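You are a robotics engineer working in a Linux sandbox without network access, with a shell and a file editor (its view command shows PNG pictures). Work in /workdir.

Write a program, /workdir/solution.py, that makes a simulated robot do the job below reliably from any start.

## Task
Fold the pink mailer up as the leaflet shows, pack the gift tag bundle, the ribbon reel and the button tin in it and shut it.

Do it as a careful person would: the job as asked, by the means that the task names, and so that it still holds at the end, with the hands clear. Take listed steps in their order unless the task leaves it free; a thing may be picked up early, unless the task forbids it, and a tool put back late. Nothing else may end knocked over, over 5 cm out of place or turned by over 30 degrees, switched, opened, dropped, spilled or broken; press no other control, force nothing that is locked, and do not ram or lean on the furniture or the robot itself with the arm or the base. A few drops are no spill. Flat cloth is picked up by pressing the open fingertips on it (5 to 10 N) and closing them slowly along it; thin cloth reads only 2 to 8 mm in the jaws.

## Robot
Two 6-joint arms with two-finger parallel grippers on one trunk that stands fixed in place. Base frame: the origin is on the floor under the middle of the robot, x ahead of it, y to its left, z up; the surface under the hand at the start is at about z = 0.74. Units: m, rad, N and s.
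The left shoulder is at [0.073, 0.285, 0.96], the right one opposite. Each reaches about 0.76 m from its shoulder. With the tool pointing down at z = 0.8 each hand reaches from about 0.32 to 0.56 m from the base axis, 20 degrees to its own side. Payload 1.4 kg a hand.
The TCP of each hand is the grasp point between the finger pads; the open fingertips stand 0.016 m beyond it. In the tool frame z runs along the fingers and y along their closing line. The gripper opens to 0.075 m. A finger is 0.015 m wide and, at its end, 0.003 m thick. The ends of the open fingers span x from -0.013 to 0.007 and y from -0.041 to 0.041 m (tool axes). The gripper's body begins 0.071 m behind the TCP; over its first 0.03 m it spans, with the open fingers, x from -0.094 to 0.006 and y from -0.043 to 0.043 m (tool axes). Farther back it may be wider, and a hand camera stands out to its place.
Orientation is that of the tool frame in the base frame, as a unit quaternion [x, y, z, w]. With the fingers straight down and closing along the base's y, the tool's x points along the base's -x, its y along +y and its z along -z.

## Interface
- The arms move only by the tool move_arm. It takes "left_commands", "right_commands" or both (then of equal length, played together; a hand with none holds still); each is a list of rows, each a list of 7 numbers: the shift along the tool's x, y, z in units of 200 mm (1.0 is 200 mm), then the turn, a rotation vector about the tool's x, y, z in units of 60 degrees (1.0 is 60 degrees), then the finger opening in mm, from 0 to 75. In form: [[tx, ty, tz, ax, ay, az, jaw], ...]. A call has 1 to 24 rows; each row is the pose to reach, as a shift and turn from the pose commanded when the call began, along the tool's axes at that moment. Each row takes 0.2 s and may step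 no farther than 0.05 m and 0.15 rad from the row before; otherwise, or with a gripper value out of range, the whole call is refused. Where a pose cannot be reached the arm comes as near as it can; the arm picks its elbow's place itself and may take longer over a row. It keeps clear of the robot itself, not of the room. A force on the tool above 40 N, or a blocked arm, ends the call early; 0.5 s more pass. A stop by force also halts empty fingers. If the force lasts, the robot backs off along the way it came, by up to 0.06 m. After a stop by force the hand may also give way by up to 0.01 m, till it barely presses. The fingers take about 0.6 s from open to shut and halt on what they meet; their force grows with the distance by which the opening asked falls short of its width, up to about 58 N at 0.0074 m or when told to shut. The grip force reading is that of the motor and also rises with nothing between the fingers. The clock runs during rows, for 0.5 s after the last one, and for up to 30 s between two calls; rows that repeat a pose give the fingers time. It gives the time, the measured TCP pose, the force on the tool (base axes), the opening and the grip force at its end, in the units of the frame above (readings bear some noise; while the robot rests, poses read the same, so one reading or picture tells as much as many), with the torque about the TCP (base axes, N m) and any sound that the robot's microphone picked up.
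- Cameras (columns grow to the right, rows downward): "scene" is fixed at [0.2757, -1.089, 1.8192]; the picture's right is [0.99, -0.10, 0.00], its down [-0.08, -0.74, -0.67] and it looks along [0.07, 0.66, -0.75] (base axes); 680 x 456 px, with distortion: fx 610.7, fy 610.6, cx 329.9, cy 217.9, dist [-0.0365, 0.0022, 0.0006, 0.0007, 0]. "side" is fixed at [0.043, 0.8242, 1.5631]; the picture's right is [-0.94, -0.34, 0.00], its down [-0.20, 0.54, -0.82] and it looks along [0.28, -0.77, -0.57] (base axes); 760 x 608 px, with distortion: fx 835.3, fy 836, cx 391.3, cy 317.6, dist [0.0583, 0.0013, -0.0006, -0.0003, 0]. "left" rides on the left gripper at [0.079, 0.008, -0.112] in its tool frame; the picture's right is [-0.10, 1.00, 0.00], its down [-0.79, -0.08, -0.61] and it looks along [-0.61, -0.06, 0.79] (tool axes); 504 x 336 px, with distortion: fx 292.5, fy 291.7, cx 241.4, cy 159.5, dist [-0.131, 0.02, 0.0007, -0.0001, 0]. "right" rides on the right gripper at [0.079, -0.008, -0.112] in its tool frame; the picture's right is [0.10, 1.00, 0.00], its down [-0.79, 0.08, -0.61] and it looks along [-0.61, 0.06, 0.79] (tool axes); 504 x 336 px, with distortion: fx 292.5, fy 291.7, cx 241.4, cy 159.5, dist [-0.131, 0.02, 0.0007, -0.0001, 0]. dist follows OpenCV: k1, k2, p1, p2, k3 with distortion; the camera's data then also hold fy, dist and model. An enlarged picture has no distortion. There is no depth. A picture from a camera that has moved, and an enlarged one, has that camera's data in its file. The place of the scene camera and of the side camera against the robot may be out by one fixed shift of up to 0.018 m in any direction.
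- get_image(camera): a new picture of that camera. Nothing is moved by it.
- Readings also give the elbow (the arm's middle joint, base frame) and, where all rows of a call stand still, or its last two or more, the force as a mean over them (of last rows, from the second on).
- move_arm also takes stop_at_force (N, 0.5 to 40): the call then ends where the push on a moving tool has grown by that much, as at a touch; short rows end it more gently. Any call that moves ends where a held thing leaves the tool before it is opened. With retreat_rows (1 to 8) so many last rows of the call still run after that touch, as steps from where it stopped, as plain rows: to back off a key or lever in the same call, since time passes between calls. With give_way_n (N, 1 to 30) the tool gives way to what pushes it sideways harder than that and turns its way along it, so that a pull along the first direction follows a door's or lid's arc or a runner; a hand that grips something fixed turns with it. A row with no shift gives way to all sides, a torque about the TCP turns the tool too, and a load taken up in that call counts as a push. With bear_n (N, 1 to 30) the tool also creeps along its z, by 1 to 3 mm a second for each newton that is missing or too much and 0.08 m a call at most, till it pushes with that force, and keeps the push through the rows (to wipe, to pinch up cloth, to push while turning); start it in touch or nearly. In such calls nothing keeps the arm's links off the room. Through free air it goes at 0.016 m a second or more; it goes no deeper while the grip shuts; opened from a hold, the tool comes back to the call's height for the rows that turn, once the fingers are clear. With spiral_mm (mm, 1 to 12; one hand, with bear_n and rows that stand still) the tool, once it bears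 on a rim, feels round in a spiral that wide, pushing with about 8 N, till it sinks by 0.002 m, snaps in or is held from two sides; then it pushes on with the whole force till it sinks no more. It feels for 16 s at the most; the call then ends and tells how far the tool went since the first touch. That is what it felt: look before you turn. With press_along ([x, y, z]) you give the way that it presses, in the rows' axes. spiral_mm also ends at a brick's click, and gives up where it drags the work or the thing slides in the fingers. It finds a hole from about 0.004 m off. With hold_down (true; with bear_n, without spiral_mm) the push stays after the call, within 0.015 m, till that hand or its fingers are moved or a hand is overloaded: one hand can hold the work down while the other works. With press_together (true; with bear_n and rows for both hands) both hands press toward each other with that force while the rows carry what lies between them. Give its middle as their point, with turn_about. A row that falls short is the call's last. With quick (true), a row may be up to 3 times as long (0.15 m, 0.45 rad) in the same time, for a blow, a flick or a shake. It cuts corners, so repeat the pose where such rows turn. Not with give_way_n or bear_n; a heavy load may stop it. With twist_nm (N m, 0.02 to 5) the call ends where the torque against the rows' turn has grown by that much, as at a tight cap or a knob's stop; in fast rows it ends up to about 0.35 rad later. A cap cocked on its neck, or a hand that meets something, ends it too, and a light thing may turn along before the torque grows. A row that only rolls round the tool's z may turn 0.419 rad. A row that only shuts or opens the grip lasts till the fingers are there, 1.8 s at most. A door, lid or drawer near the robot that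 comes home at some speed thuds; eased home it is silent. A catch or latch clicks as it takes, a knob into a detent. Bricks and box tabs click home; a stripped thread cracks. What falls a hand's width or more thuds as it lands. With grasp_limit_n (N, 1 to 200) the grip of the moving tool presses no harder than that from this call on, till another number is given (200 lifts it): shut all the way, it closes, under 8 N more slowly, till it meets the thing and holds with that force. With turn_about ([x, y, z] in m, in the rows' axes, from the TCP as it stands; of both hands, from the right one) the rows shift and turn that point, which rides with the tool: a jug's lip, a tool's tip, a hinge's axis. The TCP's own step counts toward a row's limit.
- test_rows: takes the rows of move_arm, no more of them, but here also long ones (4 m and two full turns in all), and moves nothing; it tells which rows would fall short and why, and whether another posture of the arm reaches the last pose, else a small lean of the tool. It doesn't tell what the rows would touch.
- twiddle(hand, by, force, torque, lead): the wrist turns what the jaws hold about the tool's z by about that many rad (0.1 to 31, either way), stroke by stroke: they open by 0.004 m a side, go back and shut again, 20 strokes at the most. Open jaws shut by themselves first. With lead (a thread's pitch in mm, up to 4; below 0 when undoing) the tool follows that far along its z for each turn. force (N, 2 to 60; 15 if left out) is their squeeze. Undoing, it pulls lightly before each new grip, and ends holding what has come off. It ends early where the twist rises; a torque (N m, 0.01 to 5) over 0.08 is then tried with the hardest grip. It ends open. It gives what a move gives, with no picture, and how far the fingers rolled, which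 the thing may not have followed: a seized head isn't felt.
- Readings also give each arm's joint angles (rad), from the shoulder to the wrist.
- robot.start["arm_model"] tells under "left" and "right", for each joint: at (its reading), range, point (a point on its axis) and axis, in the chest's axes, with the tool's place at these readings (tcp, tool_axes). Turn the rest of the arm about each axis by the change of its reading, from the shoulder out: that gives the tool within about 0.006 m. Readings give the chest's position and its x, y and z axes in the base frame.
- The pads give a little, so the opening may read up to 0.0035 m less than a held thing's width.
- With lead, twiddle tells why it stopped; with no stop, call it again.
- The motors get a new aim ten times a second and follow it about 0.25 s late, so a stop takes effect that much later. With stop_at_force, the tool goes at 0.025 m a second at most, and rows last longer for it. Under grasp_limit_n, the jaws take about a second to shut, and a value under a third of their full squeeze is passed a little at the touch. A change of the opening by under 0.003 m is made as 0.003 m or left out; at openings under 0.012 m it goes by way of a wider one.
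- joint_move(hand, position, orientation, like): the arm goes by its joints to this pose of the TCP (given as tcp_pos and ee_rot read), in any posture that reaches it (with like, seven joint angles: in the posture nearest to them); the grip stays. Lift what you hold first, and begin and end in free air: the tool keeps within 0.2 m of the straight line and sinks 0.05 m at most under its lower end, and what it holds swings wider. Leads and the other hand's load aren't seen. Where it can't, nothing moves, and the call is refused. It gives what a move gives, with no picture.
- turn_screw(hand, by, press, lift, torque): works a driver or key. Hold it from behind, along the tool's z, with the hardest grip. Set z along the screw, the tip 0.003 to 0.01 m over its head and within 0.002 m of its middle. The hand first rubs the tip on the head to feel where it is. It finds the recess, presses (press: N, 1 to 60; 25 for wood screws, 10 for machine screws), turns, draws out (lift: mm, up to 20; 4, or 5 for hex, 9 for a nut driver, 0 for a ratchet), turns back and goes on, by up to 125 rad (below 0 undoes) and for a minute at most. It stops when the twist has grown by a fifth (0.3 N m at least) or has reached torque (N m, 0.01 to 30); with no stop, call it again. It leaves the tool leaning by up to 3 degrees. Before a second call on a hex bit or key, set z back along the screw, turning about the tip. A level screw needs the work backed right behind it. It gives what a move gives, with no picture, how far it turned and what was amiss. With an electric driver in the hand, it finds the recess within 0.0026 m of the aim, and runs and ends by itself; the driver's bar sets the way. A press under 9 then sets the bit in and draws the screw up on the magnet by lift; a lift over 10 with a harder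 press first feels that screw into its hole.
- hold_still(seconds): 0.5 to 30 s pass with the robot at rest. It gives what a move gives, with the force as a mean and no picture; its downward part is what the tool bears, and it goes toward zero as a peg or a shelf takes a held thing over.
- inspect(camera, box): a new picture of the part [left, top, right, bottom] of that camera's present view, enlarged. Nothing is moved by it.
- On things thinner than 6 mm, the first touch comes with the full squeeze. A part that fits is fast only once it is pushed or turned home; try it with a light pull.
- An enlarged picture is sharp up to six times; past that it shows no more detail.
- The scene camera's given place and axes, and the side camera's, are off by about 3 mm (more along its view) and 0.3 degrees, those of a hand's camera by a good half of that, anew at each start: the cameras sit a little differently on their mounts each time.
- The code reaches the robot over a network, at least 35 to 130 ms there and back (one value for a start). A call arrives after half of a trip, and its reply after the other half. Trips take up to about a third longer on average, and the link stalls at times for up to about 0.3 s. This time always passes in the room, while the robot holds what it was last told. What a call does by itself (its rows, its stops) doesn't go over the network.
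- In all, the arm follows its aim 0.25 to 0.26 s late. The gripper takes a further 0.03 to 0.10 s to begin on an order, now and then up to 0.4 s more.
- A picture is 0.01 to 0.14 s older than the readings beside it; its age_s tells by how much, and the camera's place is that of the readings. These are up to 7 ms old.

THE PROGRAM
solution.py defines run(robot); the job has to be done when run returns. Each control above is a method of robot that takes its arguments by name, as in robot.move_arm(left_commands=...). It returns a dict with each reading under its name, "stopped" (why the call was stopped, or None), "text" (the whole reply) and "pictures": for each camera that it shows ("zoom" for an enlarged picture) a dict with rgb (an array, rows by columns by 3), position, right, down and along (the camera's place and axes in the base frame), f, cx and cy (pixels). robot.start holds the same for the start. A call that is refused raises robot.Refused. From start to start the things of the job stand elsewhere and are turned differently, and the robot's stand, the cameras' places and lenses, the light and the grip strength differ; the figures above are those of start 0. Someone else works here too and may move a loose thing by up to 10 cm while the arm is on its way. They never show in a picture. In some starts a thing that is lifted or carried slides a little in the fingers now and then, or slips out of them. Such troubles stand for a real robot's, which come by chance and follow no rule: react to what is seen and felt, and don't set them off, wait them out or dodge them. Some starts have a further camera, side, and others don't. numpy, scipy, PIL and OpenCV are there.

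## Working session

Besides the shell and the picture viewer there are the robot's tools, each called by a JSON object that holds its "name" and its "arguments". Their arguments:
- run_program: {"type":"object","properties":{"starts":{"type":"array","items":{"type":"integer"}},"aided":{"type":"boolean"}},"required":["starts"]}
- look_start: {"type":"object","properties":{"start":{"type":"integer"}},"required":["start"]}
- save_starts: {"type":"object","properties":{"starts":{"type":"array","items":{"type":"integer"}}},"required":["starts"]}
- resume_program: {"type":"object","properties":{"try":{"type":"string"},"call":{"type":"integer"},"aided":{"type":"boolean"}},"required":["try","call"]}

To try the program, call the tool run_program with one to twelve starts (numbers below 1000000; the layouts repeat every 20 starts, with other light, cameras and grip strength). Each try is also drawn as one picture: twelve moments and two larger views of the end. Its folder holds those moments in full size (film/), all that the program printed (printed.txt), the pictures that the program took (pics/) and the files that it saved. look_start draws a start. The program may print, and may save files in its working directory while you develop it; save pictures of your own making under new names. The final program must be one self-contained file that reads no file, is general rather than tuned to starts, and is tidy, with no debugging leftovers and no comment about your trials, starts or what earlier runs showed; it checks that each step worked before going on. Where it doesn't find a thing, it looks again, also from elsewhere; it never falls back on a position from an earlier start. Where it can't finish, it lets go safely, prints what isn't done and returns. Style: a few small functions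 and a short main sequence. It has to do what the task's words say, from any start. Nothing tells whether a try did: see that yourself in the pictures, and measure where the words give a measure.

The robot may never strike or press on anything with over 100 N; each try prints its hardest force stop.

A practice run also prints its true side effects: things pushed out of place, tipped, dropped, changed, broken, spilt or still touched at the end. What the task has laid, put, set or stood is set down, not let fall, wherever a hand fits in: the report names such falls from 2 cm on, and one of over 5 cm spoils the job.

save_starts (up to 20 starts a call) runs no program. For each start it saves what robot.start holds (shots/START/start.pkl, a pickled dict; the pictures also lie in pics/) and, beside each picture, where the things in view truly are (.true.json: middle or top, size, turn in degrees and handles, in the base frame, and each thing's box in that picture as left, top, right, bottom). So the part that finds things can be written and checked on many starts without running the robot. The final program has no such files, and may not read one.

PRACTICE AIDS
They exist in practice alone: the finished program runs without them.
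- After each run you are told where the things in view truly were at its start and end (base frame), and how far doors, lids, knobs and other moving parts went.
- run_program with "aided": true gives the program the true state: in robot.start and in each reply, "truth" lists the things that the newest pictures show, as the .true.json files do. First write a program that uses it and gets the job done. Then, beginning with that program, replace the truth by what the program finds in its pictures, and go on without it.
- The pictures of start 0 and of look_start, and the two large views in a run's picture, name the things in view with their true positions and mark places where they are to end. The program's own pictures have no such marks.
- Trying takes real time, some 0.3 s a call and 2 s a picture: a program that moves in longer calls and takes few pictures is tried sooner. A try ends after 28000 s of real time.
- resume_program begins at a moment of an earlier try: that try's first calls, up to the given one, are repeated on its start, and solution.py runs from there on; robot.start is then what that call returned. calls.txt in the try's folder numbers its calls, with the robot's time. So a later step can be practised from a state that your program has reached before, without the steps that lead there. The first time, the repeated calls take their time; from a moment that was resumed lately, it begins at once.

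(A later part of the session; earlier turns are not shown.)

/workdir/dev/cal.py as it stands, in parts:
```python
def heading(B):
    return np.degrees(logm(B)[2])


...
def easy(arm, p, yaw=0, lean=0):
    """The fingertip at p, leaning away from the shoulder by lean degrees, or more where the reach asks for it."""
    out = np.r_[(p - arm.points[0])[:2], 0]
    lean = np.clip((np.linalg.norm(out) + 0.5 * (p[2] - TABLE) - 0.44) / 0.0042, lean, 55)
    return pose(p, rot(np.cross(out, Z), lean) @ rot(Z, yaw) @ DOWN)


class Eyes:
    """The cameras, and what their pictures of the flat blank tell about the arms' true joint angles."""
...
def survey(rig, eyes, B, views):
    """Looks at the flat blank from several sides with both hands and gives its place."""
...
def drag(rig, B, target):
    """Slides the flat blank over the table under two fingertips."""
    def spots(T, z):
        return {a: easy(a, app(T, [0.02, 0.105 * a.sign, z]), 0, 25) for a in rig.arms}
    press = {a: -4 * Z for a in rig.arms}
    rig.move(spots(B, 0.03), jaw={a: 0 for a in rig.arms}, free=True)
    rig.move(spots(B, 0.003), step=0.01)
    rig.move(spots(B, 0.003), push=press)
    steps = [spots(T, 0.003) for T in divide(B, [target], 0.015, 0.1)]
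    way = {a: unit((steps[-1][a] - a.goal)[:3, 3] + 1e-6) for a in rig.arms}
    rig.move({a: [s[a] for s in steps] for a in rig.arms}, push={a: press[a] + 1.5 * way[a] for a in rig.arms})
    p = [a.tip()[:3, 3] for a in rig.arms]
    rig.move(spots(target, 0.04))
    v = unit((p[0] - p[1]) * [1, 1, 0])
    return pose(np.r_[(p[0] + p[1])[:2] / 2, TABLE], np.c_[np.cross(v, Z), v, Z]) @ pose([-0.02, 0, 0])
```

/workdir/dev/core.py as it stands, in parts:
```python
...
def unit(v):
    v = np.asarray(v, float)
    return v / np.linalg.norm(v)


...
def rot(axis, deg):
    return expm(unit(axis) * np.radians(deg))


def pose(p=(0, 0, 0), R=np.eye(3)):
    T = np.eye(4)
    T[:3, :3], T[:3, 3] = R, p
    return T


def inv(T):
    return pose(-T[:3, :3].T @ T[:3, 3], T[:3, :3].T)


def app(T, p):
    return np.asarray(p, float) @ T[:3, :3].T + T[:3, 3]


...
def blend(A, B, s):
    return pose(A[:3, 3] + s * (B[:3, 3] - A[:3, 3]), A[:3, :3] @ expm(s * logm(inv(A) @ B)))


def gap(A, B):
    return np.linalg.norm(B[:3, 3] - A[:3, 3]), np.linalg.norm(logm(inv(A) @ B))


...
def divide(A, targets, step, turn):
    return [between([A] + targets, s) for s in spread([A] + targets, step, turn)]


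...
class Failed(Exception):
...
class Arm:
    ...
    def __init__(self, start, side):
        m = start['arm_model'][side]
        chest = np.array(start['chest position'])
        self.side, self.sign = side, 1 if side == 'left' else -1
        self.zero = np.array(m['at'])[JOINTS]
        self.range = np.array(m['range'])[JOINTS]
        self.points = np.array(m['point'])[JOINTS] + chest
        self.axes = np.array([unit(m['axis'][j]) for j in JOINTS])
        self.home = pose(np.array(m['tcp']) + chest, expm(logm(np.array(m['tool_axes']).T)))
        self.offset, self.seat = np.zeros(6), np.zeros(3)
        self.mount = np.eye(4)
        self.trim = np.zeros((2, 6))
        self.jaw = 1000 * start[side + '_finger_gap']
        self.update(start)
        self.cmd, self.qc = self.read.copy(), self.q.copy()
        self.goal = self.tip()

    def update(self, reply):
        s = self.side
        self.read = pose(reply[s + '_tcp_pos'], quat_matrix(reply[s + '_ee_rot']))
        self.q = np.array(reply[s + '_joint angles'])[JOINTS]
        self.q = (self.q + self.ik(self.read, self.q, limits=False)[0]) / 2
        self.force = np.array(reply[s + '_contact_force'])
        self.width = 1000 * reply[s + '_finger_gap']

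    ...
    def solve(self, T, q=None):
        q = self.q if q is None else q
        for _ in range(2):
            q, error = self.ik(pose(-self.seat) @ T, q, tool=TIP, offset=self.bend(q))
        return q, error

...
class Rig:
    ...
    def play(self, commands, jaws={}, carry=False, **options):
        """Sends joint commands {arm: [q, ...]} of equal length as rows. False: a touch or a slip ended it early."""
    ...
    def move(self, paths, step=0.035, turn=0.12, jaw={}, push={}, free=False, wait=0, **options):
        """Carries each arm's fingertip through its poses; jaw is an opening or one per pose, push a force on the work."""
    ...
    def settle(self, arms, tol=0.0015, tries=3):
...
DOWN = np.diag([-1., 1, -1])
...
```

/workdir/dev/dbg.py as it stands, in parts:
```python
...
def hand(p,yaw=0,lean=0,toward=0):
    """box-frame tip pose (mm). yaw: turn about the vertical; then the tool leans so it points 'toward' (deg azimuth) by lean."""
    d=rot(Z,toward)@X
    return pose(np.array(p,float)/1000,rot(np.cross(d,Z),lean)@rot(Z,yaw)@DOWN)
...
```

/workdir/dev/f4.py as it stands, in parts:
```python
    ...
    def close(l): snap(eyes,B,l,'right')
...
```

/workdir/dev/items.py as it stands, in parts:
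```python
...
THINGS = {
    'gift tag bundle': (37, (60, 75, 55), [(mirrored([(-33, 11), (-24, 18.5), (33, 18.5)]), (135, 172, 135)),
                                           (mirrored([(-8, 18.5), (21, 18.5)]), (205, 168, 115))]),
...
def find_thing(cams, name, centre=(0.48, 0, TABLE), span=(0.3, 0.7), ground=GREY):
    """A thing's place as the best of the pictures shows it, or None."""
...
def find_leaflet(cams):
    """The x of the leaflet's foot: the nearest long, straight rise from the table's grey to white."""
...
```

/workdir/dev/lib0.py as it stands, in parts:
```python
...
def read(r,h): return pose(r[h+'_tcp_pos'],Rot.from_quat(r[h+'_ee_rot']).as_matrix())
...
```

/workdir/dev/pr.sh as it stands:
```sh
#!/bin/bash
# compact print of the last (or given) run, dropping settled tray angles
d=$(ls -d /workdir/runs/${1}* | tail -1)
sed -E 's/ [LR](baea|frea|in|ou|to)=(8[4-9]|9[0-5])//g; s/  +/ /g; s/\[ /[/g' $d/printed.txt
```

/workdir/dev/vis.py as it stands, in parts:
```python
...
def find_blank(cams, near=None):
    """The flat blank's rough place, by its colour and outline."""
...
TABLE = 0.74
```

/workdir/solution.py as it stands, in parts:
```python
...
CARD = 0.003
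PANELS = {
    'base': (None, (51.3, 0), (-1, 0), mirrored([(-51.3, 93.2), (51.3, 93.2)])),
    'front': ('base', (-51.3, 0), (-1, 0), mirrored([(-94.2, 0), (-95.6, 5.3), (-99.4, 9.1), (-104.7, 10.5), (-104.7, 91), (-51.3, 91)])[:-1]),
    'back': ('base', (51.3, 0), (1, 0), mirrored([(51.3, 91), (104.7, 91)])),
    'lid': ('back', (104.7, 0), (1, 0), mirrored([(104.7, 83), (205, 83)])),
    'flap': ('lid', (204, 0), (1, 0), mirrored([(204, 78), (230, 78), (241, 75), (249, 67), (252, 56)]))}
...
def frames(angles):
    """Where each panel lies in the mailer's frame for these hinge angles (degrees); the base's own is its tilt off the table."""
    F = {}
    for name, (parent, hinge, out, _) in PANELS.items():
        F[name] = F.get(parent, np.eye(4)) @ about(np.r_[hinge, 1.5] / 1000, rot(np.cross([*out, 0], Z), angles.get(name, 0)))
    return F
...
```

```bash
cd /workdir; mkdir -p dev/old; cp dev/job.py dev/cal.py dev/dbg.py dev/vis.py dev/core.py dev/old/; mv dev/[a-h][0-9]*.py dev/old/; cat > dev/job.py <<'E'


def turned(arm, yaw=0, ahead=0, inward=0):
    """Fingers down, the wide side turned by yaw from ahead to the other arm, then pointing ahead and to the other arm."""
    return rot(-Y, ahead) @ rot(X, -arm.sign * inward) @ rot(Z, -arm.sign * yaw) @ DOWN


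def polar(r, deg):
    return r * np.array([np.cos(np.radians(deg)), np.sin(np.radians(deg))])


def lifted(T, z):
    return pose(z * Z) @ T


def until(done, act, trouble, tries=3):
    """Acts until the result is seen to be there."""
    for _ in range(tries):
        if done():
            return
        act()
    if not done():
        raise Failed(trouble)


class Bench:
    """The mailer's place and folds, and the basic moves on it. Places are in mm in the mailer's frame, v toward the arm's own side."""

    def __init__(self, robot):
        self.rig = Rig(robot)
        self.eyes = Eyes(self.rig)
        self.left, self.right = self.rig.arms
        self.angles = dict.fromkeys(PANELS, 0.0)
        self.holder = None

    def at(self, arm, p, yaw=0, ahead=0, inward=0, finger=0):
        """The tool pose that has the fingertips' middle, or a point so many mm along the jaws from it, at p."""
        mirror = np.array([1, arm.sign, 1]) / 1000
        return self.B @ pose(mirror * p, turned(arm, yaw, ahead, inward)) @ pose(-mirror * Y * finger)

    def spot(self, arm, panel, p, **angles):
        """Where a place on the flat blank comes to lie, and the way its panel faces."""
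        mirror = np.array([1, arm.sign, 1]) / 1000
        T = frames({**self.angles, **angles})[panel]
        return app(T, mirror * p) / mirror, self.B[:3, :3] @ T[:3, 2]

    def grip(self, arm, panel, p, way, face, **angles):
        """The tool pose with the fingers along a panel's two faces, their tips at its flat place p and pointing this way."""
        z = np.r_[polar(1, way) * [1, arm.sign], 0]
        y = -face * arm.sign * Z
        return self.B @ frames({**self.angles, **angles})[panel] @ pose(np.array([p[0], p[1] * arm.sign, 1.5]) / 1000, np.c_[np.cross(y, z), y, z])

    def on_front(self, arm, **angles):
        return self.grip(arm, 'front', (-76, 42), -38, -1, **angles)

    def wrench(self, T, force, p):
        """The load at the fingertips of the pose T when the tool pushes with force (mailer's axes) through the point p."""
        F = self.B[:3, :3] @ force
        return np.r_[F, np.cross(app(self.B, np.divide(p, 1000)) - T[:3, 3], F)]

    def stand_by(self, *arms):
        """Takes free hands beside the mailer, where their cameras see it."""
        self.rig.move({a: self.at(a, (-20, 205, 125), 65, 5, 28) for a in arms}, jaw={a: 60 for a in arms}, free=True)

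    def look(self, **loose):
        """Measures the mailer's place and folds; loose tells by how many degrees a hinge may have moved."""
        if self.holder:
            self.follow()
        self.B, self.angles = self.eyes.measure(self.B, self.angles, loose)
        if self.holder:
            self.held = inv(self.B) @ self.holder.tip()

    def follow(self):
        """Notes how the mailer has moved with the hand that holds it."""
        T = self.holder.tip()
        R = rot(Z, heading(T @ inv(self.held)))
        self.B = pose(np.r_[(T[:3, 3] - R @ self.held[:3, 3])[:2], TABLE], R)

    def pinch(self, arm, grip, hinges):
        """Takes a panel by its faces. grip gives the pose that holds it, the pose to shut from, the way out and the opening."""
        for _ in range(3):
            T, around, out, width = grip()
            self.rig.move({arm: [pose(out * d) @ around for d in (0.085, 0.045)]}, jaw={arm: width}, free=True)
            self.rig.move({arm: around}, step=0.012)
            self.rig.move({arm: T}, jaw={arm: 0}, step=0.003, wait=3, grasp_limit_n=200)
            if 1 < arm.width < 5:
                return
            self.release(arm, out)
            self.stand_by(arm)
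            self.look(**hinges)
        raise Failed('the fingers do not get hold of the card')

    def release(self, arm, out):
        self.rig.move({arm: arm.goal}, jaw={arm: 22}, wait=1)
        self.rig.move({arm: [pose(out * d) @ arm.goal for d in (0.04, 0.08)]}, step=0.02)

    def slide(self, arm, B):
        """Slides the mailer over the table by a pinched wall."""
        self.rig.move({arm: [T @ inv(self.B) @ arm.goal for T in divide(self.B, [B], 0.02, 0.1)]})
        self.B = B

    def hold(self, arm, forward=0):
        """Has this hand hold the mailer by its front wall, square to the robot, and the other stand by."""
        if self.holder is not arm:
            self.let_go()
            self.look(front=8, back=8)
            self.pinch(arm, lambda: (self.on_front(arm), self.on_front(arm), Z, 26), {'front': 15})
            self.angles['front'] = 90
            self.rig.move({arm: self.on_front(arm)})
            self.slide(arm, pose([self.station + forward, 0, TABLE]))
            self.rig.move({arm: arm.goal}, push={arm: -3 * Z})
            self.holder, self.held = arm, inv(self.B) @ arm.goal
            self.stand_by(self.left if arm is self.right else self.right)
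            self.look(back=8)

    def let_go(self):
        if self.holder:
            self.follow()
            arm, self.holder = self.holder, None
            self.release(arm, unit(Z - arm.goal[:3, 2]))
            self.stand_by(arm)

    def stroke(self, arm, path, forces=None, **options):
        """Pushes along a path with these forces while the other hand bears the opposite load."""
        forces = [np.zeros(3)] * len(path) if forces is None else list(forces)
        T = self.holder.goal
        back = [np.r_[-F - 3 * Z, -np.cross(P[:3, 3] - T[:3, 3], F) * Z] for P, F in zip(path, forces)]
        self.rig.move({arm: list(path), self.holder: [T] * len(path)}, push={arm: forces, self.holder: back}, **options)


class Walls(Bench):
    """From the flat blank to upright front and back walls."""

    def flip(self, arm, panel, p, yaw, way, side, width, tilt):
        """Starts a fold on the flat blank: one fingertip presses at p, the other takes the panel's edge and swings it up."""
        def place(z, t, w):
            return self.at(arm, (*p, z), yaw, *np.multiply(way, t), finger=side * w / 2)

        def press(T):
            return self.wrench(T, -17 * Z, (p[0], p[1] * arm.sign, 0))
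        rig, wide = self.rig, width + 6
        rig.move({arm: [place(80, -4, wide), place(30, -4, wide)]}, jaw={arm: wide}, free=True)
        self.look()
        rig.move({arm: [place(30, -4, wide), place(16, -4, wide)]})
        rig.settle([arm])
        rig.move({arm: place(2, -4, wide)}, step=0.006)
        rig.move({arm: arm.goal}, push={arm: press(arm.goal)})
        rig.play({arm: [arm.qc] * 2}, {arm: [0, 0]}, grasp_limit_n=9)
        path = [place(2, t, width - 4) for t in (-2, *range(0, tilt, 3), tilt)]
        rig.move({arm: path}, push={arm: [press(T) for T in path]}, wait=2, grasp_limit_n=13)
        rig.play({arm: [arm.qc]}, {arm: [arm.width + 8]})
        rig.move({arm: [arm.goal, arm.goal @ pose([0, 0, -0.03]), place(80, tilt / 2, width)]}, step=0.02, grasp_limit_n=200)
        self.stand_by(arm)
        self.angles[panel] = max(self.angles[panel], 10)
        self.look(**{panel: 10})

    def start_folds(self):
        for arm, panel, *how in ((self.right, 'front', (-39, 40), 90, (-1, 0), 1, 66, 30),
                                 (self.right, 'innerR', (-15, 140), 0, (0, -1), -1, 65, 36),
                                 (self.left, 'innerL', (-15, 140), 0, (0, -1), -1, 65, 36)):
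            until(lambda: self.angles[panel] > 9, lambda: self.flip(arm, panel, *how), 'a wall does not come off the table', 5)

    def raise_base(self, top=75):
        """Starts the back crease: with the back wall pinned, the base is swung up by the front wall's raised edge."""
        def place(u, z):
            return self.at(arm, (u, 25, z), 90, 10, 30)

        def pin(z):
            return self.at(other, (90, 40, z), 90, 0, 30)

        def behind(back, front=27):
            edge = np.array([51.3, 1.5]) + polar(102.6, 180 - back) + polar(53.4, 180 - back - front) + polar(4.5, 270 - back - front)
            return place(*(edge - polar(12, 180 - max(back + front, 73))))
        rig, (other, arm) = self.rig, self.rig.arms
        rig.move({other: [pin(100), pin(35)]}, jaw={other: 0}, free=True)
        rig.move({other: pin(5)}, step=0.006)
        rig.move({other: pin(5)}, push={other: -15 * Z})
        rig.move({arm: [place(-120, 80), place(-116, 25)]}, jaw={arm: 0}, free=True)
        rig.move({arm: place(-113, 5)}, step=0.008)
        angles = np.linspace(0, top, 11)
        arc = [behind(a) for a in angles]
        rig.move({arm: arc}, push={arm: [self.B[:3, 0] * f for f in np.interp(angles, (0, 15, 75), (1, 2, 3))]}, step=0.01, wait=8)
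        rig.move({arm: [pose(self.B[:3, 0] * -0.012) @ T for T in arc[:3:-1]] + [self.at(arm, (-75, 70, 150), 90, 5, 35)]}, step=0.02)
        rig.move({other: [pin(z) for z in (5, 20, 120)]}, step=0.02)
        self.angles.update(back=38, base=38)
        self.stand_by(other, arm)
        self.look(base=20, back=20, front=8)

    def bend(self, arm, pose_at, start, top, brace):
        """Turns a pinched wall from start to top and back to its new rest; the base bears on the table at brace."""
        def load(a, rest):
            moment = 0.0075 * max(0, min(a - rest, 0.32 * a + 10))
            return self.wrench(pose_at(a), -moment / 0.103 * Z, brace) + self.wrench(pose_at(a), -1.5 * Z, np.multiply(brace, [-1, 1, 1]))
        up, down = np.linspace(start, top, 12)[1:], np.linspace(top, 90, 6)[1:]
        self.rig.move({arm: [pose_at(a) for a in up]}, push={arm: [load(a, 20) for a in up]}, wait=10)
        self.rig.move({arm: arm.goal}, push={arm: arm.load - np.r_[3 * Z, 0, 0, 0]})
        self.rig.robot.hold_still(seconds=15)
        self.rig.move({arm: [pose_at(a) for a in down]}, push={arm: [load(a, 90) for a in down]})

    def fold_front(self):
        """Takes the front wall while the base stands up, lays the base down and folds the wall well past upright."""
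        def grip():
            rest = self.angles['front']
            front = max(rest, 78 - self.angles['base'])
            T, mid = self.on_front(arm, front=front), self.on_front(arm, front=(front + 3 * rest) / 4)
            return T, pose(mid[:3, 3], T[:3, :3]), unit(Z - 0.45 * self.B[:3, 0]), 26 + (front - rest) / 2
        arm = self.right
        self.pinch(arm, grip, {'base': 15, 'back': 15, 'front': 15})
        base, start = self.angles['base'], self.B
        front, path = max(self.angles['front'], 78 - base), []
        for s in np.linspace(0, 1, 8)[1:]:
            self.B = blend(start, pose([self.station - 0.03, 0.01, TABLE], rot(Z, -22)), s ** 2)
            path.append(self.on_front(arm, front=front + s * (90 - front), base=(1 - s) * base))
        self.rig.move({arm: path}, step=0.02)
        self.angles.update({'base': 0, 'front': 90, 'back': 32, 'front earL': -10, 'front earR': -10})
        self.bend(arm, lambda a: self.on_front(arm, front=a), 90, 156, (51, -40, 0))
        self.slide(arm, pose([self.station - 0.01, -0.01, TABLE], rot(Z, 16)))
        self.holder, self.held = arm, inv(self.B) @ arm.goal
        self.stand_by(self.left)
        self.look(back=10, front=4)

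    def fold_back(self):
        """Folds the back wall well past upright by its left ear."""
        def pose_at(back, ear=None):
            ear = np.interp(back, (35, 90, 130, 158), (22, 3, -12, -36)) if ear is None else ear
            return self.grip(arm, 'back earL', (80, 112), -126, 1, **{'back': back, 'back earL': ear})

        def grip():
            T, mid = pose_at(self.angles['back']), pose_at(self.angles['back'], 5)
            return T, pose(mid[:3, 3], T[:3, :3]), unit(-mid[:3, 2] + 0.15 * Z), 28
        arm = self.left
        self.pinch(arm, grip, {'back': 15, 'back earL': 15})
        self.let_go()
        self.bend(arm, pose_at, self.angles['back'], 158, (-51, 90, 0))
        self.release(arm, -arm.goal[:3, 2])
        self.angles.update(front=87, back=87)
        self.stand_by(arm)
        self.look(back=10, front=8, **{'back earL': 10})

    def fold_walls(self):
        until(lambda: self.angles['base'] > 22, self.raise_base, 'the back crease does not give')
        self.fold_front()
        self.fold_back()
        if min(self.angles['front'], self.angles['back']) < 65:
            raise Failed('the front and back walls do not stay up')


class Tray(Walls):
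    """The ears and the double side walls."""

    # The inner fingertip's v and z, the tool's lean inward and ahead, the opening, and the push inward and down.
    ROLL = np.array([(197, 5, 45, 12, 0, 0.5, 0), (186, 12, 45, 12, 0, 0.5, -0.5), (182, 31, 45, 14, 0, 0.5, -0.5), (171, 55, 43, 16, 10, 0.7, -0.5),
                     (154, 77, 40, 18, 30, 1, -0.3), (130, 91, 38, 20, 47, 1, 0), (101, 98, 36, 23, 60, 1.2, 0.5), (70, 98, 35, 26, 67, 1, 1),
                     (52, 83, 35, 28, 63, 1, 1.5), (44, 63, 32, 30, 60, 0, 2), (44, 43, 20, 30, 54, 0, 2.5), (50, 25, 7, 30, 45, 0, 2.5),
                     (55, 13, -3, 30, 41, 0, 2), (64, 10, -3, 30, 32, 0, 0), (75, 10, 1, 30, 20, 0, -0.5), (84.7, 11, 4, 30, 10, 0, -0.5)])

    def fold_ear(self, arm, wall, top=162):
        def behind(angle, out=0, up=0):
            p, way = self.spot(arm, ear, (62 if wall == 'back' else -62, 123 + out, -4), **{ear: angle})
            return self.at(arm, p + up * Z, -62, np.interp(angle, (0, 90, 155), (-14, 18, 35) if wall == 'back' else (30, 12, -10)), 31), way
        rig, ear = self.rig, wall + ' ear' + arm.tag
        rest = self.angles[ear]
        self.follow()
        rig.move({arm: self.at(arm, (-40, 190, 85), -62, 15, 31)}, jaw={arm: 0}, free=True)
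        rig.move({arm: [behind(rest - 18, *more)[0] for more in ((45, 45), (20, 15), (0, 0))]}, step=0.02)
        angles = (*np.arange(rest, top, 9), top)
        path, ways = zip(*[behind(a) for a in angles])
        self.stroke(arm, path, [w * np.interp(a - rest, (0, 20, 150), (0, 0.3, 0.7)) for a, w in zip(angles, ways)], step=0.006)
        self.follow()
        arm.goal = behind(top)[0]
        rig.settle([arm], 0.002)
        rig.robot.hold_still(seconds=3)
        self.stroke(arm, [behind(a)[0] for a in (135, 115, 95, 78)] + [behind(60, 25, 25)[0]], step=0.012)
        self.angles[ear] = 88

    def fold_ears(self):
        def fold():
            for wall in ('front', 'back'):
                if self.angles[wall + ' ear' + arm.tag] < 65:
                    self.fold_ear(arm, wall)
            self.rig.move({arm: self.at(arm, (-30, 190, 90), -40, 15, 31)}, free=True)
            self.stand_by(arm)
            self.look(back=12, **dict.fromkeys(ears, 25))
        for arm, other in (self.rig.arms, self.rig.arms[::-1]):
            ears = ['front ear' + arm.tag, 'back ear' + arm.tag]
            self.hold(other)
            until(lambda: min(self.angles[e] for e in ears) >= 65, fold, 'an ear does not stay in')

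    def right_back(self, arm):
        """Pushes the back wall upright by the lid's wing."""
        def behind(back, out=0):
            return self.at(arm, self.spot(arm, 'lid', (135, 100 + out, -5), back=back)[0], 0, np.interp(back, (50, 100), (0, 8)), 58)
        rest = self.angles['back']
        self.rig.move({arm: [behind(95, 85), behind(rest - 10, 55), behind(rest - 10)]}, jaw={arm: 0}, step=0.02)
        self.rig.move({arm: [behind(a) for a in np.linspace(rest, 97, 4)]}, step=0.01, wait=5)
        self.rig.move({arm: [behind(72), behind(72, 60), behind(100, 85)]}, step=0.02)
        self.angles['back'] = 86
        self.stand_by(arm)
        self.look(back=10)

    def roll(self, arm, keys):
        path = [self.at(arm, (-6, v, z), 0, ahead, inward, -width / 2) for v, z, inward, ahead, width, _, _ in keys]
        self.stroke(arm, path, [self.B[:3, :3] @ [0, -arm.sign * k[5], -k[6]] for k in keys], step=0.007, jaw={arm: keys[:, 4]})

    def fold_side(self, arm):
        """Rolls a side wall up and over the ears, squeezes its two halves together and presses its tab home."""
        rig = self.rig
        if self.angles['back'] < 83:
            self.right_back(arm)
        rig.move({arm: [self.at(arm, (-6, v, z), 0, 12, 45) for v, z in ((232, 70), (224, 22))]}, jaw={arm: 0}, step=0.025)
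        rig.move({arm: self.at(arm, (-6, 219, 4), 0, 12, 45)}, step=0.006)
        self.roll(arm, self.ROLL[:12])
        for _ in range(3):
            self.roll(arm, self.ROLL[12:])
            rig.move({arm: arm.goal}, jaw={arm: 0}, wait=2)
            if arm.width < 12:
                break
        rig.move({arm: arm.goal}, jaw={arm: 24}, wait=1)
        rig.move({arm: [lifted(arm.goal, z) for z in (0.05, 0.085)]}, step=0.02)
        self.angles.update({name + arm.tag: 90 for name in ('outer', 'top', 'inner', 'front ear', 'back ear')}, back=90)
        self.seat_tab(arm)

    def seat_tab(self, arm):
        def over(z):
            return self.at(arm, (0, 85.5, z), 70, 10, 15)
        rig = self.rig
        self.follow()
        rig.move({arm: [over(95), over(72)]}, jaw={arm: 0}, free=True)
        rig.settle([arm])
        rig.move({arm: over(59)}, step=0.005)
        rig.move({arm: over(57)}, push={arm: -12 * Z}, wait=3)
        rig.move({arm: [over(z) for z in (57, 70, 110)]}, step=0.02)
        self.stand_by(arm)
        self.look(**{'outer' + arm.tag: 15, 'inner' + arm.tag: 10, 'back': 4})

    def fold_sides(self):
        for arm, other in (self.rig.arms[::-1], self.rig.arms):
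            self.hold(other)
            self.fold_side(arm)
            if abs(self.angles['outer' + arm.tag] - 90) > 12:
                raise Failed('the %s side wall does not lock' % arm.side)


class Lid(Tray):
    """The wings, the tuck flap and the lid."""

    def start_wing(self, arm, top=104):
        def pose_at(angle):
            return self.grip(arm, wing, (160, 106), -130, 1, **{wing: angle})

        def grip():
            T = pose_at(self.angles[wing])
            return T, T, -T[:3, 2], 26
        wing = 'wing' + arm.tag
        self.pinch(arm, grip, {wing: 20, 'lid': 6})
        self.rig.move({arm: [pose_at(a) for a in np.linspace(self.angles[wing], top, 9)[1:]]}, wait=4)
        self.rig.move({arm: [pose_at(a) for a in (80, 0.55 * top)]})
        self.release(arm, -arm.goal[:3, 2])
        self.angles[wing] = 0.55 * top

    def fold_wing(self, arm, top=162):
        def behind(angle, out=0):
            p, way = self.spot(arm, wing, (153, 114 + out, -3.5), **{wing: angle, 'lid': self.angles['lid'] + np.interp(angle, (100, 150), (0, -5))})
            return self.at(arm, p, 70, np.interp(angle, (0, 90, 160), (-6, 20, 35)), 50), way
        rig, wing = self.rig, 'wing' + arm.tag
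        if self.angles[wing] < 40:
            self.start_wing(arm)
        rest = self.angles[wing]
        self.follow()
        rig.move({arm: [behind(a, out)[0] for a, out in ((rest - 15, 55), (rest - 25, 25), (rest - 22, 0))]}, jaw={arm: 0}, step=0.02)
        angles = (*np.arange(rest, top, 9), top)
        path, ways = zip(*[behind(a) for a in angles])
        self.stroke(arm, path, [w * np.interp(a, (rest, 100), (0.5, 3)) for a, w in zip(angles, ways)], step=0.006)
        rig.robot.hold_still(seconds=2)
        self.stroke(arm, [behind(a)[0] for a in (135, 115, 95, 78)] + [behind(50, 35)[0]], step=0.012)
        self.angles[wing] = 90
        self.stand_by(arm)
        self.look(lid=4, **{wing: 15})

    def fold_wings(self):
        for arm, other in (self.rig.arms, self.rig.arms[::-1]):
            self.hold(other, 0.02)
            self.look(lid=4, **{'wing' + arm.tag: 6})
            until(lambda: self.angles['wing' + arm.tag] > 83, lambda: self.fold_wing(arm), 'a wing does not stay in')

    def start_flap(self, arm):
        def pose_at(lid, flap):
            return self.grip(arm, 'flap', (226, 40), -142, 1, lid=lid, flap=flap)

        def grip():
            T = pose_at(self.angles['lid'], self.angles['flap'])
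            return T, T, unit(Z - T[:3, 2]), 26
        self.rig.move({arm: self.at(arm, (10, 160, 200), 70, 10, 45)}, free=True)
        self.pinch(arm, grip, {'lid': 8, 'flap': 20})
        self.stroke(arm, [pose_at(-18 * s, 96 * s) for s in np.linspace(0, 1, 9)[1:]], [self.B[:3, 0] * f for f in np.linspace(1, 3, 8)], wait=10)
        self.stroke(arm, [pose_at(-9, 75), pose_at(0, 55)])
        self.release(arm, -arm.goal[:3, 2])
        self.angles.update(lid=0, flap=50)

    def astride(self, arm, lid, flap, lean=0, r=36, lift=1, behind=0):
        """The pose and opening with one finger behind the lid and the other's tip on the flap's outside."""
        F = frames({**self.angles, 'lid': lid, 'flap': flap})
        R = F['lid'][:3, :3] @ rot(Y, lean)
        tip = app(F['flap'], np.array([204 + r, 25 * arm.sign, -lift]) / 1000)
        width = (app(inv(F['lid']), tip)[2] + behind / 1000) / R[:, 2].dot(F['lid'][:3, 2])
        return self.B @ pose(tip - R[:, 2] * width / 2, R @ rot(Y, 90) @ turned(arm, 90, 0, 30)), 1000 * width

    def fold_flap(self, arm):
        """Rolls the tuck flap in and keeps it so between the fingers."""
        self.start_flap(arm)
        self.follow()
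        rest, lid = self.angles['flap'] + 4, self.angles['lid'] - 2
        T, width = self.astride(arm, lid, rest, 0, 39, 12, 6)
        self.rig.move({arm: [lifted(T, 0.04), T]}, jaw={arm: width + 4}, step=0.02)
        angles = np.linspace(rest, 132, 9)
        path, widths = zip(*[self.astride(arm, lid + np.interp(a, (rest, rest + 10, 90), (0, 5, 6)), a, 0, np.interp(a, (90, 120), (39, 36)),
                                          np.interp(a, (60, 110), (4, 1)), np.interp(a, (90, 120), (6, 1))) for a in angles])
        self.stroke(arm, path, [-Z * np.interp(a, (rest, 95, 132), (1, 4, 3)) for a in angles], step=0.006, jaw={arm: widths})
        self.angles.update(lid=6, flap=134)

    def on_lid(self, arm, lid, ahead, width):
        """The pose with one fingertip on the lid and the other finger in front."""
        tip = self.spot(arm, 'lid', (170, 25, -1), lid=lid)[0]
        return self.at(arm, tip - rot(-Y, ahead) @ X * width / 2, 90, ahead, 30)

    def lower_lid(self, arm):
        """Swings the lid down between the fingers, lets the flap in behind the front wall and presses it home."""
        rig = self.rig
        path, widths = zip(*[self.astride(arm, a, 130, max(0, a - 40)) for a in (12, 18, 26, 34, 42, 50)])
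        rig.move({arm: list(path)}, jaw={arm: widths}, push={arm: [self.wrench(T, -2.5 * Z, (-51, 25 * arm.sign, 0)) for T in path]}, step=0.01)
        self.B = self.B @ pose([-0.012, 0, 0])
        self.angles.update(lid=45, flap=140)
        self.look(lid=10, flap=10)
        keys = np.array([(60, 38, 31), (72, 28, 33), (75, 14, 46), (83, 10, 58), (92, 10, 58)])
        rig.move({arm: [self.on_lid(arm, *k) for k in keys]}, jaw={arm: keys[:, 2]}, push={arm: -4.5 * Z}, step=0.005)
        rig.move({arm: arm.goal}, push={arm: -12 * Z}, wait=4)
        rig.move({arm: [lifted(arm.goal, z) for z in (0, 0.015, 0.09)]}, step=0.015)
        self.angles.update(lid=90, flap=90, wingL=90, wingR=90)

    def shut(self):
        self.fold_flap(self.right)
        self.let_go()
        self.lower_lid(self.right)
        self.stand_by(self.right)
        self.look(lid=25)
        if self.angles['lid'] < 84:
            raise Failed('the lid does not stay shut')
E
cat > dev/main.py <<'E'


class Job(Lid):
    """Making room, packing, and the order of the steps."""

    def step_aside(self):
        self.rig.move({a: pose([0.29, 0.3 * a.sign, 0.95], DOWN) for a in self.rig.arms}, jaw={a: 70 for a in self.rig.arms}, free=True)

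    def find(self, name):
        """A thing's place on the table and the hand on its side; it is looked for from several places."""
        for y in (0.3, 0.45, 0.18, 0.3):
            T = find_thing(self.eyes.around(), name, (self.foot / 2 + 0.08, 0, TABLE), (self.foot / 2 - 0.08, 0.7))
            if T is not None:
                return T, self.left if T[1, 3] > 0 else self.right
            self.rig.move({a: easy(a, np.array([0.33, y * a.sign, 0.97])) for a in self.rig.arms}, jaw={a: 70 for a in self.rig.arms}, free=True)
        raise Failed('the %s is not in sight' % name)

    def sight(self, arm, name, T):
        """The thing's place as the hand above it sees it, or None if it has gone."""
        seen = find_thing([self.eyes.hand(arm)], name, T[:3, 3], (0.03, 0.03))
        return seen if seen is not None and gap(seen, T)[0] < 0.025 else None

    def shove(self, arm, name, T, target):
        """Slides a thing over the table under the shut fingertips."""
        def over(p, z):
            return easy(arm, np.r_[p[:2], TABLE + TALL + z], 0, 10)
        rig = self.rig
        rig.move({arm: [over(T[:3, 3], 0.12), over(T[:3, 3], 0.045)]}, jaw={arm: 60}, free=True)
        T = self.sight(arm, name, T)
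        if T is not None:
            p = T[:3, 3]
            rig.move({arm: over(p, 0.02)}, jaw={arm: 0}, wait=2)
            rig.settle([arm], 0.003, 2)
            rig.move({arm: over(p, 0)}, step=0.008)
            rig.move({arm: over(p, 0)}, push={arm: -3 * Z})
            corner = np.array([p[0], target[1]]) if abs(target[1]) > abs(p[1]) else (p[:2] + target) / 2
            rig.move({arm: [over(corner, 0), over(target, 0)]}, push={arm: -3 * Z}, step=0.02)
            rig.move({arm: [over(target, z) for z in (0, 0.015, 0.1)]}, step=0.02)
        self.step_aside()

    def make_room(self):
        """Slides the things that lie where the folding goes on to the sides."""
        for _ in range(7):
            places = {name: self.find(name) for name in THINGS}
            inside = [name for name, (T, _) in places.items() if abs(T[1, 3]) < np.interp(T[0, 3] - self.station, (0.06, 0.12), (0.325, 0.26))]
            if not inside:
                return
            name = max(inside, key=lambda n: abs(places[n][0][1, 3]))
            T, arm = places[name]
            spots = [np.array([self.station + x, y * arm.sign]) for x, y in ((0.13, 0.3), (0.07, 0.36), (-0.02, 0.37), (0.13, 0.42))]
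            others = [P[:2, 3] for n, (P, _) in places.items() if n != name]
            self.shove(arm, name, T, max(spots, key=lambda s: min(0.085, *[np.linalg.norm(s - o) for o in others])))
        raise Failed('there is no room to fold')

    def drag(self, target):
        """Slides the flat blank over the table under two fingertips."""
        def spots(T, z):
            return {a: easy(a, app(T, [0.02, 0.105 * a.sign, z]), 0, 25) for a in rig.arms}
        rig = self.rig
        press = {a: -4 * Z for a in rig.arms}
        rig.move(spots(self.B, 0.05), jaw={a: 0 for a in rig.arms}, free=True)
        self.look()
        rig.move(spots(self.B, 0.03))
        rig.move(spots(self.B, 0.003), step=0.01)
        rig.move(spots(self.B, 0.003), push=press)
        steps = [spots(T, 0.003) for T in divide(self.B, [target], 0.015, 0.1)]
        way = {a: unit((steps[-1][a] - a.goal)[:3, 3] + 1e-6) for a in rig.arms}
        rig.move({a: [s[a] for s in steps] for a in rig.arms}, push={a: press[a] + 1.5 * way[a] for a in rig.arms})
        p = [a.tip()[:3, 3] for a in rig.arms]
        rig.move({a: [lifted(a.tip(), z) for z in (0.005, 0.07)] for a in rig.arms}, jaw={a: 40 for a in rig.arms})
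        v = unit((p[0] - p[1]) * [1, 1, 0])
        self.B = pose(np.r_[(p[0] + p[1])[:2] / 2, TABLE], np.c_[np.cross(v, Z), v, Z]) @ pose([-0.02, 0, 0])
        self.look()

    def lay_out(self):
        """Finds the blank, learns how arms and cameras truly stand, and lays the blank before the robot."""
        def placed():
            shift, turn = gap(self.B, target)
            return shift < 0.02 and turn < 0.1 and self.B[0, 3] < target[0, 3] + 0.008
        self.step_aside()
        self.B = self.eyes.survey(find_blank(self.eyes.around()), [((-40, 110, 130), -20, 10, 0), ((0, 110, 80), -70, 20, 0), ((-30, 110, 90), 0, 0, 40)])
        self.step_aside()
        self.foot = find_leaflet(self.eyes.around())
        self.station = np.interp(self.foot, (0.55, 0.62, 0.72, 0.8), (0.37, 0.42, 0.42, 0.47))
        self.make_room()
        target = pose([min(self.foot - 0.275, self.station + 0.005), 0, TABLE], rot(Z, -6))
        until(placed, lambda: self.drag(target), 'the blank does not slide into place', 4)
        self.B = self.eyes.survey(self.B, [((-30, 110, 80), 0, 0, 40), ((-40, 120, 70), 35, 0, 0), ((40, 100, 50), 0, 35, 0),
                                           ((-60, 100, 70), -90, 5, 15), ((-20, 150, 100), 0, 10, 0), ((0, 70, 40), -40, 40, 0)])
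        self.stand_by(*self.rig.arms)

    def grasp(self, arm, name, T, lean):
        """The best tool pose to take a thing by, or None if there is none."""
        options = []
        for yaw in np.array([0, 180]) + heading(T) if name == 'gift tag bundle' else np.arange(-90, 91, 15):
            G = pose(T[:3, 3], rot(Z, yaw)) @ pose([0, 0, 0.004], rot(-Y, lean) @ DOWN)
            q, (off, askew) = arm.solve(lifted(G, 0.05), arm.rest)
            fingers = app(G, [[0, y, 0] for y in (-0.04, 0.04)])
            room = min([np.linalg.norm(fingers - P[:3, 3], axis=1).min() for n, P in self.loose.items() if n != name] + [0.05])
            body = app(inv(self.B) @ G, [[0.09, 0, -0.14], [-0.098, 0, -0.073], [0, 0.05, -0.03], [0, -0.05, -0.03]])
            if off < 0.001 and askew < 0.03 and room > 0.036 and (np.abs(body[:, :2]) > [0.09, 0.15]).any(1).all():
                options.append((min(np.r_[q - arm.range[:, 0], arm.range[:, 1] - q].min(), 0.5) + 20 * room - 0.001 * abs(heading(G @ pose(R=DOWN))), G))
        return max(options, key=lambda o: o[0])[1] if options else None

    def stow(self, name, v):
        """Takes a thing from the table and sets it down in the tray, v mm to the left of its middle."""
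        rig, width = self.rig, THINGS[name][0]
        yaw, ahead, inward = (0, 33, 0) if name == 'gift tag bundle' else (90, 0, 20)
        self.step_aside()
        self.loose = {n: self.find(n)[0] for n in self.loose}
        T = self.loose[name]
        arm = self.left if T[1, 3] > 0 else self.right
        G = self.grasp(arm, name, T, ahead + inward)
        if G is None:
            return self.shove(arm, name, T, np.array([self.station - 0.02, (0.24 if abs(T[1, 3]) > 0.28 else 0.31) * arm.sign]))
        rig.move({arm: [lifted(G, 0.13), lifted(G, 0.055)]}, jaw={arm: min(width + 24, 72)}, free=True)
        T = self.sight(arm, name, T)
        G = None if T is None else self.grasp(arm, name, T, ahead + inward)
        if G is None:
            return rig.move({arm: lifted(arm.goal, 0.08)})
        rig.move({arm: lifted(G, 0.03)})
        rig.settle([arm], 0.002, 2)
        rig.move({arm: G}, step=0.008)
        rig.move({arm: G}, jaw={arm: 0}, wait=3, grasp_limit_n=18)
        goal = self.at(arm, (0, v * arm.sign, 6), yaw, ahead, inward)
        carried = abs(arm.width - width + 1.5) < 4 and rig.move({arm: [lifted(G, 0.02), lifted(G, 0.085), lifted(goal, 0.08)]}, step=0.025, carry=True)
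        if carried:
            rig.settle([arm], 0.0015, 2)
            carried = arm.width > width - 8 and rig.move({arm: goal}, step=0.008, carry=True)
        rig.move({arm: arm.goal}, jaw={arm: width + 9}, wait=1, grasp_limit_n=200)
        rig.move({arm: [lifted(arm.goal, z) for z in (0.03, 0.085)]}, step=0.015)
        self.stand_by(*rig.arms)
        self.look()

    def packed(self, name):
        """Whether the thing is seen to lie on the tray's floor."""
        T = find_thing(self.eyes.close(self.B, self.angles), name, self.B[:3, 3] + CARD * Z, (0.03, 0.07), PINK)
        return T is not None

    def pack(self):
        self.let_go()
        self.look()
        self.loose = dict.fromkeys(THINGS)
        for name, v in zip(THINGS, (0, 48, -47)):
            until(lambda: self.packed(name), lambda: self.stow(name, v), 'the %s does not get into the mailer' % name, 6)
            del self.loose[name]

    def steps(self):
        return [('lay the blank out', self.lay_out), ('start the folds', self.start_folds), ('fold the front and back walls', self.fold_walls),
                ('fold the ears', self.fold_ears), ('fold the side walls', self.fold_sides), ('pack the things', self.pack),
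                ('fold the wings', self.fold_wings), ('shut the lid', self.shut)]
E
python3 - <<'E'
s=open('/workdir/dev/core.py').read()
s=s.replace("self.side, self.sign = side, 1 if side == 'left' else -1","self.side, self.tag, self.sign = side, side[0].upper(), 1 if side == 'left' else -1\n        self.rest = np.radians([-10 * self.sign, 50, 90, 40, 90, 0])")
open('/workdir/dev/core.py','w').write(s)
E
sed -n '/^def run/,$p' runs/047_start13/solution.py;  sed -n '/^def run/,$p' runs/048_start13/solution.py; dev/pr.sh 047 | grep -v "^ " ;dev/pr.sh 048 | grep -v "^ "; dev/pr.sh 049 | grep -v "^ "
```

```text
def run(robot):
    job=take(robot,'a2');rig=job.rig;L,R=rig.arms
    job.fold_front(R,pose([.385,.01,TABLE],rot(Z,-22)))
    job.slide(R,pose([.40,-.02,TABLE],rot(Z,17)))
    job.look([L])
    keep(job,'a3')
    job.fold_back(L,R)
    job.look([L,R]);snap(job.eyes,job.B,'rest','scene')
    keep(job,'a4')
def run(robot):
    job=take(robot,'a3');rig=job.rig;L,R=rig.arms
    job.fold_back(L,R)
    job.look([L,R]);snap(job.eyes,job.B,'rest','scene')
    keep(job,'a4')
[bent] box (382.6 9.1 -22.0) tilt 7 z 8 Lfrea=-31 Lin=14 Lto=1 Rbaea=1 Rfrea=-31 Rin=13 Rou=1 Rto=-1 ba=20 fr=150
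[look] box (398.0 -20.0 17.0) tilt 1 z 3 Lfrea=-14 Lin=14 Rbaea=1 Rfrea=-14 Rin=12 Rto=-1 ba=30 fr=87
CHECKPOINT a3 call 89
[shut] box (393.0 -18.0 17.0) tilt 2 z 4 Lbaea=20 Lin=14 Lliwi=12 Lto=1 Rfrea=-14 Rou=1 Rto=-1 ba=30 fr=87 li=3
[bent] box (388.5 -29.1 10.0) tilt 8 z 8 Lbaea=-29 Lfrea=-14 Lin=14 Lliwi=-17 Lou=2 Lto=1 Rliwi=1 ba=145 fr=86
[look] box (407.0 -17.0 24.0) tilt 0 z 1 Lbaea=-7 Lfrea=-14 Lin=14 Lliwi=-3 Lto=1 Rfrea=-14 ba=84 fr=86
[rest] box (407.0 -17.0 24.0) tilt 0 z 1 Lbaea=-7 Lfrea=-14 Lin=14 Lliwi=-3 Lto=1 Rfrea=-14 ba=84 fr=86
CHECKPOINT a4 call 105
[shut] box (394.0 -20.0 17.0) tilt 1 z 3 Lbaea=20 Lin=14 Lliwi=11 Lto=1 Rfrea=-14 Rto=-1 ba=30 fr=87 li=4
[bent] box (392.9 -25.0 13.0) tilt 4 z 9 Lbaea=-36 Lfrea=-14 Lin=14 Lliwi=-23 Lou=4 Lto=1 Rfrea=-14 ba=150 fr=86
[look] box (407.0 -19.0 23.0) tilt 0 z 2 Lbaea=-9 Lfrea=-14 Lin=14 Lliwi=-8 Lou=1 Lto=1 Rfrea=-14 ba=89 fr=86
[rest] box (407.0 -19.0 23.0) tilt 0 z 2 Lbaea=-9 Lfrea=-14 Lin=14 Lliwi=-8 Lou=1 Lto=1 Rfrea=-14 ba=89 fr=86
CHECKPOINT a4 call 107
[look] box (420.0 -1.0 -1.0) tilt 0 z 2 Lfrea=-13 Lin=14 Lou=1 Lto=1 Rbaea=-21 Rfrea=-14 Rliwi=1 Rto=-1 ba=86 fr=90
[look] box (418.0 1.0 1.0) tilt 0 z 1 Lfrea=96 Lin=14 Lliwi=-8 Lto=1 Rfrea=-13 Rin=12 Rto=-1
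[look] box (418.0 1.0 0.0) tilt 0 z 1 Lfrea=96 Lin=14 Lto=1 Rfrea=-13 Rin=12 Rto=-1 ba=79 fr=90
[look] box (417.0 1.0 0.0) tilt 0 z 1 Lfrea=96 Lin=14 Lto=1 Rin=12 Rto=-1 ba=80 fr=90
CHECKPOINT a6 call 157
[righted] box (417.0 1.0 0.0) tilt 2 z 3 Lfrea=96 Rliwi=3 Rto=-1 ba=93 fr=92 li=1
[righted] box (417.0 1.0 0.0) tilt 0 z 1 Lfrea=96 Lto=1 Rin=12 Rliwi=1 Rto=-1 ba=90 fr=90
CHECKPOINT a6c call 166
[9] box (418.0 3.0 0.0) tilt 0 z 2 Rin=39 Rliwi=1 Rto=40 ba=88 fr=90
[10] box (418.0 2.0 0.0) tilt 0 z 2 Rin=39 Rliwi=1 ba=88 fr=90
[11] box (418.0 2.0 0.0) tilt 0 z 2 Rin=49 Rliwi=1 Rto=98 ba=88 fr=90
[12] box (417.0 2.0 0.0) tilt 0 z 2 Rin=61 Rliwi=1 Rto=98 ba=88 fr=90
[13] box (417.0 2.0 0.0) tilt 0 z 2 Rin=61 Rliwi=1 Rto=98 ba=88 fr=90
[14] box (419.0 4.0 0.0) tilt 0 z 1 Rin=62 Rliwi=1 Rto=98 ba=88 fr=90
[hard] box (419.0 4.0 0.0) tilt 0 z 1 Rin=62 Rliwi=1 Rto=98 ba=88 fr=90
[open] box (419.0 3.0 0.0) tilt 0 z 2 Rin=61 Rliwi=1 Rto=98 ba=88 fr=90
```

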